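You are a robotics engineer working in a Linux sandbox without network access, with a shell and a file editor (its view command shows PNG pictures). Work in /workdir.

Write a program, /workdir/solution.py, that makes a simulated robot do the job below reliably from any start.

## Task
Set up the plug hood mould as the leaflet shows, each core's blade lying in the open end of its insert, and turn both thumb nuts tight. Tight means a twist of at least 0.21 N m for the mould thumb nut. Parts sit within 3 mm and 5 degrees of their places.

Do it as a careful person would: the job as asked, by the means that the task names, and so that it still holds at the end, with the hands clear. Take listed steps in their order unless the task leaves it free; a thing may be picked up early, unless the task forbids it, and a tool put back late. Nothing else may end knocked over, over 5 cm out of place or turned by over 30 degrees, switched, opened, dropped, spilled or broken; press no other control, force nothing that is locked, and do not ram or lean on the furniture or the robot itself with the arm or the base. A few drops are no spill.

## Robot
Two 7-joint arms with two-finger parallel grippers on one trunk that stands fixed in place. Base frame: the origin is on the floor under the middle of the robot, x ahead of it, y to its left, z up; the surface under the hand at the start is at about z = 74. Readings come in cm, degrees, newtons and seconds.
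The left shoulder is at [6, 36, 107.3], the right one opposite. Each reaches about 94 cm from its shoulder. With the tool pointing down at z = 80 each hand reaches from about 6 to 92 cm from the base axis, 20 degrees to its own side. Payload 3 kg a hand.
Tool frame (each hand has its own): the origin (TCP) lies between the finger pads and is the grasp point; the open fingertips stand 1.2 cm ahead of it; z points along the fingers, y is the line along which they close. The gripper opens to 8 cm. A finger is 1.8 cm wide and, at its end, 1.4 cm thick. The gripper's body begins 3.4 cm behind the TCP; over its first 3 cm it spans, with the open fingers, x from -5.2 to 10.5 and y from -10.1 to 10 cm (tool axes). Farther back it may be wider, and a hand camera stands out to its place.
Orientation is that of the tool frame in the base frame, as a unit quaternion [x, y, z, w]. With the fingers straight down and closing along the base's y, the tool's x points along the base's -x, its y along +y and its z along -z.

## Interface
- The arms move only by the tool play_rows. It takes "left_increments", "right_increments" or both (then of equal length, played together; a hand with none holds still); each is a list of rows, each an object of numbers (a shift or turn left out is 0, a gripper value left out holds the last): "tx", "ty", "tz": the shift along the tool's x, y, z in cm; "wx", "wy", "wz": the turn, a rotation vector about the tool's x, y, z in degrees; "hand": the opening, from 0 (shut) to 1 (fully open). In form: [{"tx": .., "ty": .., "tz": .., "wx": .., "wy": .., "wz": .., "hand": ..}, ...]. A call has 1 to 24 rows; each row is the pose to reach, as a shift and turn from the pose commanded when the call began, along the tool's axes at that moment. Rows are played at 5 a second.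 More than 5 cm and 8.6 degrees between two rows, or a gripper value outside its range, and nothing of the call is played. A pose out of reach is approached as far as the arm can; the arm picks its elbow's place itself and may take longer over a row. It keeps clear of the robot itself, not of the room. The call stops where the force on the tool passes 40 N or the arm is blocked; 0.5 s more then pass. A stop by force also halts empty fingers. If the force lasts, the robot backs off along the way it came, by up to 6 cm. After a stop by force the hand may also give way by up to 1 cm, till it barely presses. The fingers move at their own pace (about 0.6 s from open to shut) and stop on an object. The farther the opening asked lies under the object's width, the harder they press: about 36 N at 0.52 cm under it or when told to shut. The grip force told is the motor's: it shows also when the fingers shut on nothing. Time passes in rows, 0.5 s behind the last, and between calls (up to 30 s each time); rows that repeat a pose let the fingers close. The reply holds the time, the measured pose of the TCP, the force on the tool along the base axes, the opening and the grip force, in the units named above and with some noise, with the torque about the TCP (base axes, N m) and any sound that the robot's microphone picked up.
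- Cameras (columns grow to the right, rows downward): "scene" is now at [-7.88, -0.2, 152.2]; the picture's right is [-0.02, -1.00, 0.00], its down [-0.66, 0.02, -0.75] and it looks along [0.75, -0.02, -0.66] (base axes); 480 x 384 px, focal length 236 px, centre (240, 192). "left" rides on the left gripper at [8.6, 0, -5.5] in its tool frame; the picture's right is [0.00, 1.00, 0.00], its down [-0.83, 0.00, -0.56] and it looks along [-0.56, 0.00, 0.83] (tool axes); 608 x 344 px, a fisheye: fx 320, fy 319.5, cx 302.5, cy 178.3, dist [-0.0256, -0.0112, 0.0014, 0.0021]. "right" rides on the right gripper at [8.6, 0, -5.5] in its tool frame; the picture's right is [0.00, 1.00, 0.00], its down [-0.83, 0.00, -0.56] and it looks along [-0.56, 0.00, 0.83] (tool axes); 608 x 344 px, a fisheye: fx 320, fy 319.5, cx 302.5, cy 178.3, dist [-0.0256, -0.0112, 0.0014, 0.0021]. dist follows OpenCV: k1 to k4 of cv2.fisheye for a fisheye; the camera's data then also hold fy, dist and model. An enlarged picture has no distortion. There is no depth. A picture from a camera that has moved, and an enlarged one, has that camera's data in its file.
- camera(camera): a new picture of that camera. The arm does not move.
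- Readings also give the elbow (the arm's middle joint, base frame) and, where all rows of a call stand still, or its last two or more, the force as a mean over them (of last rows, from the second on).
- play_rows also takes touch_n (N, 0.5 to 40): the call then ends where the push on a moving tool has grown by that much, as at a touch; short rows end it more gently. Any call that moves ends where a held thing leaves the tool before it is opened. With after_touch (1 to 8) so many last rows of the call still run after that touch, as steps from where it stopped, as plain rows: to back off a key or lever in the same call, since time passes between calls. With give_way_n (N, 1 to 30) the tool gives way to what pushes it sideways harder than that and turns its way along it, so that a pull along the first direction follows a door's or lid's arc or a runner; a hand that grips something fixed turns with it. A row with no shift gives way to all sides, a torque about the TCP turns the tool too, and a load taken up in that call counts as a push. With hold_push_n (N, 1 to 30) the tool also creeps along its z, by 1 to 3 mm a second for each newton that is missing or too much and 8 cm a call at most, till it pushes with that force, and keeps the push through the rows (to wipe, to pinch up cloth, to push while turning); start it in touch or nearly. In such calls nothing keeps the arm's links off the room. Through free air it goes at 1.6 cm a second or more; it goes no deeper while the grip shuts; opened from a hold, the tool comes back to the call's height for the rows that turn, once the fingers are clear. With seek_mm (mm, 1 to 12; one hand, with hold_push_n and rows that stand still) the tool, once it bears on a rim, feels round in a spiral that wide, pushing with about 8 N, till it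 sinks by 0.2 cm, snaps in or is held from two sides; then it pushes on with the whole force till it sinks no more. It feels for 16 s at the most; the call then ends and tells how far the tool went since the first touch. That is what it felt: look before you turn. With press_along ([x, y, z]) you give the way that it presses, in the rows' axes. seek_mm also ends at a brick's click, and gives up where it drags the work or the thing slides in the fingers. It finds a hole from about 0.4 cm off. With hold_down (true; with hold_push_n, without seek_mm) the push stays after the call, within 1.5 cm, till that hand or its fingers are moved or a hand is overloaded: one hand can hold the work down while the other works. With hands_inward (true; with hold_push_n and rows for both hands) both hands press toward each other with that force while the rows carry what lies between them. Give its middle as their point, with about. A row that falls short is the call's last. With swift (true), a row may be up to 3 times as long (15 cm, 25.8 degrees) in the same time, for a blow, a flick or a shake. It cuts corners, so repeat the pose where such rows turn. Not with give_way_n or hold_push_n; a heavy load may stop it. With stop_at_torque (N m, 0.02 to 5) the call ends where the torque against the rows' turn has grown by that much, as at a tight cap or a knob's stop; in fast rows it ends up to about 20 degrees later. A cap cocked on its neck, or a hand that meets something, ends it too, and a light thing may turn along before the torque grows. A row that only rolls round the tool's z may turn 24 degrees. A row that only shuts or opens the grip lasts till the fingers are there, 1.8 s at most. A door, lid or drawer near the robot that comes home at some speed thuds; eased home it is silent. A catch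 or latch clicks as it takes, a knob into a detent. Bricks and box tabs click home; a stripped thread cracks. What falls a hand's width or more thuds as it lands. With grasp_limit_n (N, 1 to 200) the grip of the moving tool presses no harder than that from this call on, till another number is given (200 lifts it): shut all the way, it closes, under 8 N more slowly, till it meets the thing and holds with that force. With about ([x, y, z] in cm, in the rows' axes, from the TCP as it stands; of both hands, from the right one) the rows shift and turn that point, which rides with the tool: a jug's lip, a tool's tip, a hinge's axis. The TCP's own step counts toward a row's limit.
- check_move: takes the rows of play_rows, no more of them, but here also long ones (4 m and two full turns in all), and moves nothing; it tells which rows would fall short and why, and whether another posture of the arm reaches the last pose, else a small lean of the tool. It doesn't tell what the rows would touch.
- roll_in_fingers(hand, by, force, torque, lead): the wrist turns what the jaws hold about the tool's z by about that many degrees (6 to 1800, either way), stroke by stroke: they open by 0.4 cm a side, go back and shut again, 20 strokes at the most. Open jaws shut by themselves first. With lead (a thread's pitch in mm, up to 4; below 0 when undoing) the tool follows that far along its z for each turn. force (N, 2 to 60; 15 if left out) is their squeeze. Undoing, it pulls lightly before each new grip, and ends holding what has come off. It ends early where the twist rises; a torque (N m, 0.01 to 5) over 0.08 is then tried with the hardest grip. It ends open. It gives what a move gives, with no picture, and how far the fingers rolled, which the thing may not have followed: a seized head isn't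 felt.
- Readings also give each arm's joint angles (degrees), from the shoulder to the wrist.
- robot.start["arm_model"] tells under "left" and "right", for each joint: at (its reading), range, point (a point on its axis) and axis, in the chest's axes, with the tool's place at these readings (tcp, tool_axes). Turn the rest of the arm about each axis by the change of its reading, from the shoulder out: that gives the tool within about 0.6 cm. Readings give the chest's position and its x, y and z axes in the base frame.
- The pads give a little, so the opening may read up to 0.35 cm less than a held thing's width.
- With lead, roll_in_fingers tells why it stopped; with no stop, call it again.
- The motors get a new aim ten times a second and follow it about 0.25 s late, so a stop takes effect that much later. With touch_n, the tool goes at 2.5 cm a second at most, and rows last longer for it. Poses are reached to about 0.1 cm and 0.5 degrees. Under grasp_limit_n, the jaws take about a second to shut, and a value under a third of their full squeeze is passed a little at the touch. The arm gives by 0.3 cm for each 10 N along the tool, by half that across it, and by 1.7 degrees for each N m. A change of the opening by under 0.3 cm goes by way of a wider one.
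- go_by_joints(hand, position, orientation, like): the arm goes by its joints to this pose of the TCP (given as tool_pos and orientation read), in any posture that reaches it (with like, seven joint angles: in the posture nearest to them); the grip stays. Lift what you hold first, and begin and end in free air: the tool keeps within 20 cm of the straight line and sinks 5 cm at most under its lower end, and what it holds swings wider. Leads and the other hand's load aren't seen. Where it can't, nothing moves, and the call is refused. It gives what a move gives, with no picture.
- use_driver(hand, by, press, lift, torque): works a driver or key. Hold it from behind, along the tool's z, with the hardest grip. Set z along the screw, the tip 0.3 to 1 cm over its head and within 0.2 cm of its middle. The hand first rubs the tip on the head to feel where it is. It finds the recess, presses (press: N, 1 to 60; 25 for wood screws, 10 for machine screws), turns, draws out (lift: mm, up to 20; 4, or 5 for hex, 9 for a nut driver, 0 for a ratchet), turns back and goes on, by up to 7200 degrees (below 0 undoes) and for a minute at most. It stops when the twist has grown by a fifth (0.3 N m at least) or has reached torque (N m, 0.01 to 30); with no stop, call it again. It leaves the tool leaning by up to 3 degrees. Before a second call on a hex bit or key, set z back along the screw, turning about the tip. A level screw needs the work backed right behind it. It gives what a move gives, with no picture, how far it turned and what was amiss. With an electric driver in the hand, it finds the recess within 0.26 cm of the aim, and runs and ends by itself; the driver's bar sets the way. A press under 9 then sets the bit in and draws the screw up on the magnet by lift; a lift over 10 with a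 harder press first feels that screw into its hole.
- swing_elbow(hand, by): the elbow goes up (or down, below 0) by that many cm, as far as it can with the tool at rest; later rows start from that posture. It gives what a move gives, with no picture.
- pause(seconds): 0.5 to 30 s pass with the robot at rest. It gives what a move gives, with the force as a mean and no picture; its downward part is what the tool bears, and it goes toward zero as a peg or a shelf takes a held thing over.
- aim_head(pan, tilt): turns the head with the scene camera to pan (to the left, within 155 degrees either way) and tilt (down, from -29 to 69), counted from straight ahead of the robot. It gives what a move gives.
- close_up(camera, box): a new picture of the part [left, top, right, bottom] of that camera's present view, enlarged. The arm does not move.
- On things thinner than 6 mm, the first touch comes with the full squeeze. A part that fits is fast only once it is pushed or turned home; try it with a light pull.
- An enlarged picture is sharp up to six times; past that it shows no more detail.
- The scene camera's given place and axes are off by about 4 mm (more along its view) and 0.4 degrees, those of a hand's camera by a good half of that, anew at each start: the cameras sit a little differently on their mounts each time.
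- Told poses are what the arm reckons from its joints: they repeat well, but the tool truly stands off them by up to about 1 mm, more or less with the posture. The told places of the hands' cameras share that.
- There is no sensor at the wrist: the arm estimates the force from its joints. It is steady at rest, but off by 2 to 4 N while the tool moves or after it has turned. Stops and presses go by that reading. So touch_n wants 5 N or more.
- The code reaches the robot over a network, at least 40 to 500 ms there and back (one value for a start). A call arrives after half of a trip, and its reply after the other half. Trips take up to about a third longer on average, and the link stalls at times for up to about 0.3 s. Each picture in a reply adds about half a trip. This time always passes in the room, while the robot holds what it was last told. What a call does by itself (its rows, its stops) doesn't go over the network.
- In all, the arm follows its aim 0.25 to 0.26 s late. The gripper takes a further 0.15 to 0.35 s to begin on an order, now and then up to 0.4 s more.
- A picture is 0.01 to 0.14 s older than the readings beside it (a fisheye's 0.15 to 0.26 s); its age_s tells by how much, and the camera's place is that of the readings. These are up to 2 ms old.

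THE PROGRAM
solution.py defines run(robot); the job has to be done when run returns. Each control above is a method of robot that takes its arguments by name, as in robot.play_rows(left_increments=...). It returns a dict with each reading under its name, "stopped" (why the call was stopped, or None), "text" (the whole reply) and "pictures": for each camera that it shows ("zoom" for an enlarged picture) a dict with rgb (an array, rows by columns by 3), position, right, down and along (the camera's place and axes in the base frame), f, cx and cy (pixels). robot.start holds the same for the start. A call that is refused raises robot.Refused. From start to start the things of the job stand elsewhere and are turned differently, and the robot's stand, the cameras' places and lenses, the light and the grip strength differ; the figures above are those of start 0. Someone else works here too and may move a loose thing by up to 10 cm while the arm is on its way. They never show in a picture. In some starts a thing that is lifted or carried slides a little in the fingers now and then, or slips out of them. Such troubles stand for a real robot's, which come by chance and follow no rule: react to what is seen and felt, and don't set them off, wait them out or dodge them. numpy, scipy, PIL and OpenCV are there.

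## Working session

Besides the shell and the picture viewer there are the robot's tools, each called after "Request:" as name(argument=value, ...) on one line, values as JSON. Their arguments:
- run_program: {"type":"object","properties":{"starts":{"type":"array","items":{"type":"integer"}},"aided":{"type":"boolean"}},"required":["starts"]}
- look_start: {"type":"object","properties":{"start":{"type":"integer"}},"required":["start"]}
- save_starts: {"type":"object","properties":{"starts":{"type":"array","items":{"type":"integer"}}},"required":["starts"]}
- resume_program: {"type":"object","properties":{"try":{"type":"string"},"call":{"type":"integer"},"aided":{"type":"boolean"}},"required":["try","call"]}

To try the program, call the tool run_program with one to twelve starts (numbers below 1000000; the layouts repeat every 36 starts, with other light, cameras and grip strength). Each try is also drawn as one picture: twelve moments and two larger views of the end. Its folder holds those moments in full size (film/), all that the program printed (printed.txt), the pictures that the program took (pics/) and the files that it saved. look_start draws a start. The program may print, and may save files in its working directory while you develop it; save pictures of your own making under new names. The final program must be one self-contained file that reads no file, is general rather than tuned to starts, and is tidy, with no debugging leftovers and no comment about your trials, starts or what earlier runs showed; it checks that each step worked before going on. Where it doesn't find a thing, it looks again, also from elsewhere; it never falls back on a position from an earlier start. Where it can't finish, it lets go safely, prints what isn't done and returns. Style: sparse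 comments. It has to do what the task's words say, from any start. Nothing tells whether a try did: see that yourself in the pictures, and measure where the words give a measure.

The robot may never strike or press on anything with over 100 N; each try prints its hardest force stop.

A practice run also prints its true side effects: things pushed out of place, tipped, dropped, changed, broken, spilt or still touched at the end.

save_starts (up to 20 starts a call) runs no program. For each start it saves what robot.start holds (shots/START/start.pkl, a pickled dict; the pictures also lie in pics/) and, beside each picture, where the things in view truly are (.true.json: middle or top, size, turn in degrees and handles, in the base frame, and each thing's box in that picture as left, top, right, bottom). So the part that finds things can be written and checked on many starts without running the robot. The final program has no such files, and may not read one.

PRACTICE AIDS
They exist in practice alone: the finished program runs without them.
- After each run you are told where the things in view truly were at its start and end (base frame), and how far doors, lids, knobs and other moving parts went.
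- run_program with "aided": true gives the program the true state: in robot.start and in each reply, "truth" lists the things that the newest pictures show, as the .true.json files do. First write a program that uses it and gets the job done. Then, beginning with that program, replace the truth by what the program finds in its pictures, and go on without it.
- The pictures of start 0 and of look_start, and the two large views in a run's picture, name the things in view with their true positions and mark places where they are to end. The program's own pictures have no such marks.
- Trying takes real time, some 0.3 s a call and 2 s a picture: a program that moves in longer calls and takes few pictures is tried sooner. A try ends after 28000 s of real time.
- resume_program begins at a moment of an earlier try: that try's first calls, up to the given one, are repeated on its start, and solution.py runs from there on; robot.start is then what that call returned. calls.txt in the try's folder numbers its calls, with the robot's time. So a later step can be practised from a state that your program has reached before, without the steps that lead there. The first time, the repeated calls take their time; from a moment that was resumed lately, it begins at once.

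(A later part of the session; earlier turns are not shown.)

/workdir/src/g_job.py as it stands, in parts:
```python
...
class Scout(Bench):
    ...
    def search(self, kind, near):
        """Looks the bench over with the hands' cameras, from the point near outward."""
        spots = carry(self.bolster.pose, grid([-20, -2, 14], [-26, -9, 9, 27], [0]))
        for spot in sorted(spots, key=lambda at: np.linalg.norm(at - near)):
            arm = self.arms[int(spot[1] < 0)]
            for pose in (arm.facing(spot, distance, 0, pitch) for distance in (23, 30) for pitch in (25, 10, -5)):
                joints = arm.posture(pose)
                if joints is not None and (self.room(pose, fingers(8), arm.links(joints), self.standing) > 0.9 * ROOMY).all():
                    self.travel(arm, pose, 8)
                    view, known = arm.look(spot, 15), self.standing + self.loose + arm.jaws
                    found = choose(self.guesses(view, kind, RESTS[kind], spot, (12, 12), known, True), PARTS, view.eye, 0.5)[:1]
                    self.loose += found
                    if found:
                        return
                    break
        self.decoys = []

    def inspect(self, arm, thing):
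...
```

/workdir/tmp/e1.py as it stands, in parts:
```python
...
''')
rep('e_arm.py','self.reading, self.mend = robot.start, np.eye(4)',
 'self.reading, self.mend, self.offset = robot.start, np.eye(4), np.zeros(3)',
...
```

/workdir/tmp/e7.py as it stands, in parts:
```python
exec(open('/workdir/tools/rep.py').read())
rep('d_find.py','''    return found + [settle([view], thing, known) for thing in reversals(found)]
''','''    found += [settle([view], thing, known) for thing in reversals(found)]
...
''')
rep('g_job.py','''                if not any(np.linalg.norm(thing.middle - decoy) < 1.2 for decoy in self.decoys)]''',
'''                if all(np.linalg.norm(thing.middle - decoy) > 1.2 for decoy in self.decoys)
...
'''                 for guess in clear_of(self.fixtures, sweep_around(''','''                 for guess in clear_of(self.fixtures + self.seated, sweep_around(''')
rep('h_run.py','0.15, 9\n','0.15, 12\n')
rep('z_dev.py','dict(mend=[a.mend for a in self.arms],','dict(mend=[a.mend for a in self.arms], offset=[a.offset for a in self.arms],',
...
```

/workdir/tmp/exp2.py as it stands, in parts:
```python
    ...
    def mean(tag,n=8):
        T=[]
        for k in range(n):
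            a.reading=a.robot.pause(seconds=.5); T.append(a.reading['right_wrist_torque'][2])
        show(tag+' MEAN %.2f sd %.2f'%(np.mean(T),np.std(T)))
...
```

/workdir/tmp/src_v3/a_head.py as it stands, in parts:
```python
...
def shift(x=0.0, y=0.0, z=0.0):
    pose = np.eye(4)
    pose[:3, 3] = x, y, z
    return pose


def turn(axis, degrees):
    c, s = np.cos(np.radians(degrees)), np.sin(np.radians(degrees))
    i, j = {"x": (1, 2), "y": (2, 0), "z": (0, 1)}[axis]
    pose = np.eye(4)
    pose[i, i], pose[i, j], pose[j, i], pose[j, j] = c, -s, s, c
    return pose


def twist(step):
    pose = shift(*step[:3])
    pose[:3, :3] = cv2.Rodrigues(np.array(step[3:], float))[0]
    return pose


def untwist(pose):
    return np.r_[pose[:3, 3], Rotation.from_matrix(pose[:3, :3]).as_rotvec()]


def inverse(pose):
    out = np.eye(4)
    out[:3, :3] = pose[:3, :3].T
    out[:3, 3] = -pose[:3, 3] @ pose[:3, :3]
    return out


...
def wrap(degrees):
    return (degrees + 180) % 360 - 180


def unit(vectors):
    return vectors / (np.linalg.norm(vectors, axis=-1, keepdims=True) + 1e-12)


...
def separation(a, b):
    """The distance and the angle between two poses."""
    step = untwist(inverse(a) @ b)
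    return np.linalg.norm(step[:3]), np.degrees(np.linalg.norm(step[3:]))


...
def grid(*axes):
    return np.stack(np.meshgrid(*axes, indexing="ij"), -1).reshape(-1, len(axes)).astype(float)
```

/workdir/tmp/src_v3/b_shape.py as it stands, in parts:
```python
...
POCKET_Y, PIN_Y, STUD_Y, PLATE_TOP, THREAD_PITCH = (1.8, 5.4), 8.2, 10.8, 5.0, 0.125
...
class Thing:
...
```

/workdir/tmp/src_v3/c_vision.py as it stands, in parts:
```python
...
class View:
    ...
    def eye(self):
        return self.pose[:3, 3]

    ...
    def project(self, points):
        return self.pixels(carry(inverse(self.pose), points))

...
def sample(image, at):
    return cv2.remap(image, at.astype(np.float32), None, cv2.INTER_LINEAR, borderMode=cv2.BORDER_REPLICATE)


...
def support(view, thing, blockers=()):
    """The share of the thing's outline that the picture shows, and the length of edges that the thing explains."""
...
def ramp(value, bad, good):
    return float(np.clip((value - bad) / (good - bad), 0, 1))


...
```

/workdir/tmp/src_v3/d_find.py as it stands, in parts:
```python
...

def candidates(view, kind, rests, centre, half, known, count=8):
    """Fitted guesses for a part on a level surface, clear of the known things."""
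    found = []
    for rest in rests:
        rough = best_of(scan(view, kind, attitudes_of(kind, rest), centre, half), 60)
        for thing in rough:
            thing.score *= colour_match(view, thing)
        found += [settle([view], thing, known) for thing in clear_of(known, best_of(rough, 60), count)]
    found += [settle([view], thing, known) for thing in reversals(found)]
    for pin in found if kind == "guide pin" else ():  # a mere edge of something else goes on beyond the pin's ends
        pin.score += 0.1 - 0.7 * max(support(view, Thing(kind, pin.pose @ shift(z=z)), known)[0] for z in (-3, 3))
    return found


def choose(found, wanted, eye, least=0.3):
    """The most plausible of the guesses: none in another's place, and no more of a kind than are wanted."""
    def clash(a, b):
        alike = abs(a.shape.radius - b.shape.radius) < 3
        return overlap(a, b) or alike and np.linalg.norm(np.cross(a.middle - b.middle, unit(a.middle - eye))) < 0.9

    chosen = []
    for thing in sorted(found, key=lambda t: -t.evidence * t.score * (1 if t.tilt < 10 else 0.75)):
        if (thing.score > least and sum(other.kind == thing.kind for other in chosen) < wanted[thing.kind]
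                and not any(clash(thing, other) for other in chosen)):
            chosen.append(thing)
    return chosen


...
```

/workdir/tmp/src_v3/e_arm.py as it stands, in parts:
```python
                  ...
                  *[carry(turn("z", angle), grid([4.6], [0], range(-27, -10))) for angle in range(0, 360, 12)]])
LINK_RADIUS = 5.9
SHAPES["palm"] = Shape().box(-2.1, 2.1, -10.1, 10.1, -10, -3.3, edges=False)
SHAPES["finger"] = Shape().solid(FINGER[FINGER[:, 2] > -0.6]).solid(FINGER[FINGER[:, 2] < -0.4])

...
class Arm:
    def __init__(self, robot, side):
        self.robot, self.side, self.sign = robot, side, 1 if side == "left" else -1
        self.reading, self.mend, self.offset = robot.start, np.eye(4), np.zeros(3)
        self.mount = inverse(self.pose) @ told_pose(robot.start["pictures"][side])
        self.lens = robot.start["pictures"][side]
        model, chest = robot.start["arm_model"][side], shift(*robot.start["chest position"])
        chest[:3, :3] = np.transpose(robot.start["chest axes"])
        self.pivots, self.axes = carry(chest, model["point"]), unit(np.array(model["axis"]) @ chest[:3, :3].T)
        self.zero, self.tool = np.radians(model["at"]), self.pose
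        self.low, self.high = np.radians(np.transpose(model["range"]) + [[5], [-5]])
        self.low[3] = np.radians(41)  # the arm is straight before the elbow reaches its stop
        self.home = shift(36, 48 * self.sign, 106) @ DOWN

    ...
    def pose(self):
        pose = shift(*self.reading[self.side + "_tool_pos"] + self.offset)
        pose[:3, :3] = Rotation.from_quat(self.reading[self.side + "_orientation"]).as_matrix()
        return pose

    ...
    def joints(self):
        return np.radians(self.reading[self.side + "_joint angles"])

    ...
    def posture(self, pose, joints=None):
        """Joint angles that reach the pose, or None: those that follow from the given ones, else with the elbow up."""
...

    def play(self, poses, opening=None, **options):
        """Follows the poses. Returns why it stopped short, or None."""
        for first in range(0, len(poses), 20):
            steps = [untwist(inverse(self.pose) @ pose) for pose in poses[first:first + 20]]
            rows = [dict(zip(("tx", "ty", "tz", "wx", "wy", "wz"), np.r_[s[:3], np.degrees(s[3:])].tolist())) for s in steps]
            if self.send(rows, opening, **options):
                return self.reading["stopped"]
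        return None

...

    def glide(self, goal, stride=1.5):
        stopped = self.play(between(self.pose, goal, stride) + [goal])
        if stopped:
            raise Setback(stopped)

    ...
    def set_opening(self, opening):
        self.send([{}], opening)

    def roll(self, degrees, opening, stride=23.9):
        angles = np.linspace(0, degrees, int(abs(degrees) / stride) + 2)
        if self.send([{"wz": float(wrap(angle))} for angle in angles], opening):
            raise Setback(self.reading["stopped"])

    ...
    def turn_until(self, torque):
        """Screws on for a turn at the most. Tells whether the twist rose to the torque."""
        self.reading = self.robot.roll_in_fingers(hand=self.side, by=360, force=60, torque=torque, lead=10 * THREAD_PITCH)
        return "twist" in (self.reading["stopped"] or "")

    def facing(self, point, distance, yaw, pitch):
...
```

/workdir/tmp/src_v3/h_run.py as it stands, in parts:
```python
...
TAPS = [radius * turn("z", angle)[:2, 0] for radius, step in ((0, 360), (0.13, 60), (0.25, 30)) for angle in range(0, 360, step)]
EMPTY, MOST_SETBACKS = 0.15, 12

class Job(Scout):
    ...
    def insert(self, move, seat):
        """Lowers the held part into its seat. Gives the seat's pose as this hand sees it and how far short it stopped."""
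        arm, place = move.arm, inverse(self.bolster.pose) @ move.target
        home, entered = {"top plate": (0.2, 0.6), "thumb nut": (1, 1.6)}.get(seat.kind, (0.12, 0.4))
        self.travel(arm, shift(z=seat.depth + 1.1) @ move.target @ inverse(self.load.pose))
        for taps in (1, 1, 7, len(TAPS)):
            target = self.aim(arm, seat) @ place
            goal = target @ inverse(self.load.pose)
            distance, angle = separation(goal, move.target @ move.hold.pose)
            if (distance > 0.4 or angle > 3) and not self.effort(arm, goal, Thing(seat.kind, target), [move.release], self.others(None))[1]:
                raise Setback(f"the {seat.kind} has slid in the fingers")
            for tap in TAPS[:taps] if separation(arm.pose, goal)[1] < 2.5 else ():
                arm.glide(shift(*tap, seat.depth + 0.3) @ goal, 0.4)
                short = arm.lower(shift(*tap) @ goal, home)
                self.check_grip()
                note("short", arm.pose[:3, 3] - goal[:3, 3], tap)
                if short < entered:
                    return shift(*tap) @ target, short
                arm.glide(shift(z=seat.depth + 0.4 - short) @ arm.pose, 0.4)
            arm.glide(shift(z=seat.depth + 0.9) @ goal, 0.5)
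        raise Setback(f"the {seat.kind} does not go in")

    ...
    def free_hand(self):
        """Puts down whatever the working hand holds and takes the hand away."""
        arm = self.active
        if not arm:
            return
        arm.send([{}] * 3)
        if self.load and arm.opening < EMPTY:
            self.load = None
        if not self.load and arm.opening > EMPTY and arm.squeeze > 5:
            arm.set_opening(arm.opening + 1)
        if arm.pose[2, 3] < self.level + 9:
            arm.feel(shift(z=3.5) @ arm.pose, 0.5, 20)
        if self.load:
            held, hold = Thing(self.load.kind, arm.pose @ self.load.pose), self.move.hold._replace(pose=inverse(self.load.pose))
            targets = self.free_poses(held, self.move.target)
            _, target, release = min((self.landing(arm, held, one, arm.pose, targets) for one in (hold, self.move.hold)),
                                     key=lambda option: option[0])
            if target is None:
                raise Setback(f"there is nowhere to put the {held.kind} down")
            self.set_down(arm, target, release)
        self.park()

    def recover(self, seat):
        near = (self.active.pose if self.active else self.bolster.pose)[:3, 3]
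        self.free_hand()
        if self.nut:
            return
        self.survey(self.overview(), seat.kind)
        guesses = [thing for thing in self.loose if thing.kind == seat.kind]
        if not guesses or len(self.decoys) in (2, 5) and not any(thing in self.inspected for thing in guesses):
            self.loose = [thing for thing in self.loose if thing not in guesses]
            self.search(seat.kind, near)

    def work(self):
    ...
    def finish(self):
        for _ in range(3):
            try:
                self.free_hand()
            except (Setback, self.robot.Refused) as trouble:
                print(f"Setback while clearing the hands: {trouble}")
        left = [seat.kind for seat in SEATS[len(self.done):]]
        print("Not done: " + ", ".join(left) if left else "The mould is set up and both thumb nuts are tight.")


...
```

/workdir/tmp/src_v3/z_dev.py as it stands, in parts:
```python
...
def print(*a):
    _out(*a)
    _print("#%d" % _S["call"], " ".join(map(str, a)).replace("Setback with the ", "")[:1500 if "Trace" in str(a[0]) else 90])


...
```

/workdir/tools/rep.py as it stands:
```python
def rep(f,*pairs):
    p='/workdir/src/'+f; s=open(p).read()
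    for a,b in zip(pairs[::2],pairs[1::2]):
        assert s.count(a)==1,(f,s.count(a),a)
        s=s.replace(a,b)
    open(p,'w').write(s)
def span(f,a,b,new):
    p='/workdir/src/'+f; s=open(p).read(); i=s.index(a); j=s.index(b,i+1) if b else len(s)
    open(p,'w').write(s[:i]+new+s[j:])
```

```bash
cd /workdir && grep -h "held thing left" runs/020_start110/trace.txt | head -1 | cut -c100-400; cat > tmp/e.py <<'P'
exec(open('tools/rep.py').read())
span('e_arm.py','    def play(self, poses','    def glide(','''    def read(self, reading):
        self.reading, self.lag = reading, np.eye(4)
        return reading["stopped"]

    def send(self, steps, opening=None, **options):
        grip = {} if opening is None else {"hand": float(min(opening / 8, 1))}
        rows = [dict(zip(ROW_KEYS, np.r_[step[:3], np.degrees(step[3:])].tolist()), **grip) for step in steps]
        aim = self.pose @ self.lag @ twist(steps[-1])
        stopped = self.read(self.robot.play_rows(**{self.side + "_increments": rows}, **options))
        lag, way = untwist(inverse(self.pose) @ aim), unit(steps[-1][:3] - steps[0][:3])
        if stopped:
            lag[:3] -= way * (lag[:3] @ way)
        if np.linalg.norm(lag[:3]) < 0.3 and np.linalg.norm(lag[3:]) < 0.02:
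            self.lag = twist(0.85 * lag)
        return stopped

    def play(self, poses, opening=None, **options):
        """Follows the poses. Returns why it stopped short, or None."""
        for first in range(0, len(poses), 20):
            origin = inverse(self.pose @ self.lag)
            if self.send([untwist(origin @ pose) for pose in poses[first:first + 20]], opening, **options):
                return self.reading["stopped"]
        return None

    def rest(self):
        self.send(np.zeros((3, 6)))

    def raise_elbow(self):
        if abs(np.sin(self.joints[1]) * np.sin(self.joints[2])) > 0.36:
            aim = self.pose @ self.lag
            self.read(self.robot.swing_elbow(hand=self.side, by=20))
            if separation(self.pose, aim)[0] < 0.2:
                self.lag = inverse(self.pose) @ aim

    def unwind(self):
        self.read(self.robot.go_by_joints(hand=self.side, position=self.home[:3, 3].tolist(), orientation=[0, 1, 0, 0],
                                          like=np.degrees(self.posture(self.home)).tolist()))

''')
rep('e_arm.py','''        self.send([{}], opening)
''','''        for _ in range(3):
            if not self.send(np.zeros((1, 6)), opening):
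                return
''','''self.send([{"wz": float(wrap(angle))} for angle in angles], opening)''','''self.send([untwist(turn("z", angle)) for angle in angles], opening)''',
'''        self.reading = self.robot.roll_in_fingers(hand=self.side, by=360, force=60, torque=torque, lead=10 * THREAD_PITCH)
        return "twist" in (self.reading["stopped"] or "")
''','''        stopped = self.read(self.robot.roll_in_fingers(hand=self.side, by=360, force=60, torque=torque, lead=10 * THREAD_PITCH))
        return "twist" in (stopped or "")
''','''        self.reading, self.mend, self.offset = robot.start, np.eye(4), np.zeros(3)
''','''        self.reading, self.mend, self.offset = robot.start, np.eye(4), np.zeros(3)
        self.lag = np.eye(4)  # from the measured pose to the commanded one, from which rows count
''','''LINK_RADIUS = 5.9
''','''LINK_RADIUS = 5.9
ROW_KEYS = ("tx", "ty", "tz", "wx", "wy", "wz")
''')
rep('h_run.py','arm.send([{}] * 3)','arm.rest()','"top plate": (0.2, 0.6)','"top plate": (0.2, 0.3)','0.15, 12','0.15, 20',
'''            self.search(seat.kind, near)
''','''            if not self.search(seat.kind, near) and not guesses:
                self.decoys = []
''')
rep('g_job.py','''                    if found:
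                        return
                    break
        self.decoys = []
''','''                    if found:
                        return True
                    break
        return False
''')
rep('d_find.py','''    for pin in found if kind == "guide pin" else ():  # a mere edge of something else goes on beyond the pin's ends
        pin.score += 0.1 - 0.7 * max(support(view, Thing(kind, pin.pose @ shift(z=z)), known)[0] for z in (-3, 3))
''','''    for pin in found if kind == "guide pin" else ():
        pin.score = pin_score(view, pin, known)
''','''def candidates(''','''def pin_score(view, pin, known):
    """Two edges of something else go on beyond the pin's ends, and lack the sheen of a lying pin between them."""
    echo = max(support(view, Thing(pin.kind, pin.pose @ shift(z=z)), known)[0] for z in (-3, 3))
    axes = unit(np.cross(pin.pose[:3, 2], pin.middle - view.eye)), pin.pose[:3, 2]
    patch = view.project(pin.middle + grid(np.linspace(-0.33, 0.33, 7), np.linspace(-1.2, 1.2, 9)) @ axes)
    sheen = np.ptp(np.median(sample(view.tone, patch.reshape(7, 9, 2)).mean(2), axis=1))
    return (pin.score + 0.1 - 0.7 * echo) * (0.6 + 0.4 * ramp(sheen, 0.6, 1.5) if 45 < pin.tilt < 135 else 1)


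def candidates(''','(1 if t.tilt < 10 else 0.75)','(1 if t.tilt < 10 else 0.7)')
P
python3 tmp/e.py && sed -n '/def unwind/,/def feel/p' src/e_arm.py && cat > tmp/p2.py <<'P'
exec(open('tools/lib.py').read())
def P(r,s):
    p=shift(*r[s+'_tool_pos']); p[:3,:3]=Rotation.from_quat(r[s+'_orientation']).as_matrix(); return p
# does swing_elbow keep the commanded pose, or re-anchor it?
A=[]
for run in glob.glob('runs/020_*'):
    start,log=pickle.load(open(run+'/log.pkl','rb'))
    for i,(n,k,r,_) in enumerate(log):
        if n=='swing_elbow':
            s=k['hand']; A.append(P(r,s)[:3,3]-P(log[i-1][2],s)[:3,3]); t=r['text']
print(len(A),np.std(A,0),np.abs(A).max(0)); print(t[:300])
P
python3 tmp/p2.py
```

```text
 49, 6] stopped in row 7 (left hand): the held thing left the tool; the commanded pose is now the measured one
    def unwind(self):
        self.read(self.robot.go_by_joints(hand=self.side, position=self.home[:3, 3].tolist(), orientation=[0, 1, 0, 0],
                                          like=np.degrees(self.posture(self.home)).tolist()))

    def glide(self, goal, stride=1.5):
        stopped = self.play(between(self.pose, goal, stride) + [goal])
        if stopped:
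            raise Setback(stopped)

    def feel(self, goal, stride, force=7):
47 [0.03 0.04 0.03] [0.09 0.1  0.09]
time_s: 222.9
left_tool_pos: [36.09, 48.01, 105.97]
left_orientation: [0.001, 1.0, -0.001, -0.002]
left_contact_force: [-0.8, 0.6, -2.6]
left_wrist_torque: [-0.03, -0.07, 0.0]
left_gripper_width: 7.99
left_gripper_force: 0.0
left_joint angles: [-9.2, -41.4, -11.8, 157.3, -8.6, 64.1, -14.3]
left_elbo
```

```bash
cd /workdir && cat > tmp/e.py <<'P'
exec(open('tools/rep.py').read())
rep('e_arm.py','''            aim = self.pose @ self.lag
            self.read(self.robot.swing_elbow(hand=self.side, by=20))
            if separation(self.pose, aim)[0] < 0.2:
                self.lag = inverse(self.pose) @ aim
''','''            self.read(self.robot.swing_elbow(hand=self.side, by=20))
''')
P
python3 tmp/e.py && tools/build.sh dev && python3 - <<'P'
exec(open('/workdir/tools/lib.py').read())
class R(FakeRobot):
    def play_rows(s,**k):
        print(k['left_increments'][-1],len(k['left_increments'])); return dict(s.start,stopped=None)
a=Arm(R(0),'left'); a.rest(); a.set_opening(3); a.roll(285,0,20); a.glide(shift(.1)@a.pose); print(a.lag)
P
```

```text
1895 lines
{'tx': 0.0, 'ty': 0.0, 'tz': 0.0, 'wx': 0.0, 'wy': 0.0, 'wz': 0.0} 3
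{'tx': 0.0, 'ty': 0.0, 'tz': 0.0, 'wx': 0.0, 'wy': 0.0, 'wz': 0.0, 'hand': 0.375} 1
{'tx': 0.0, 'ty': 0.0, 'tz': 0.0, 'wx': 0.0, 'wy': 0.0, 'wz': -75.0, 'hand': 0.0} 16
{'tx': -0.09999980000019804, 'ty': 0.00019999979999951734, 'tz': 0.0, 'wx': 0.0, 'wy': 0.0, 'wz': 0.0} 2
[[ 1.    0.    0.   -0.08]
 [ 0.    1.    0.    0.  ]
 [ 0.    0.    1.    0.  ]
 [ 0.    0.    0.    1.  ]]
```

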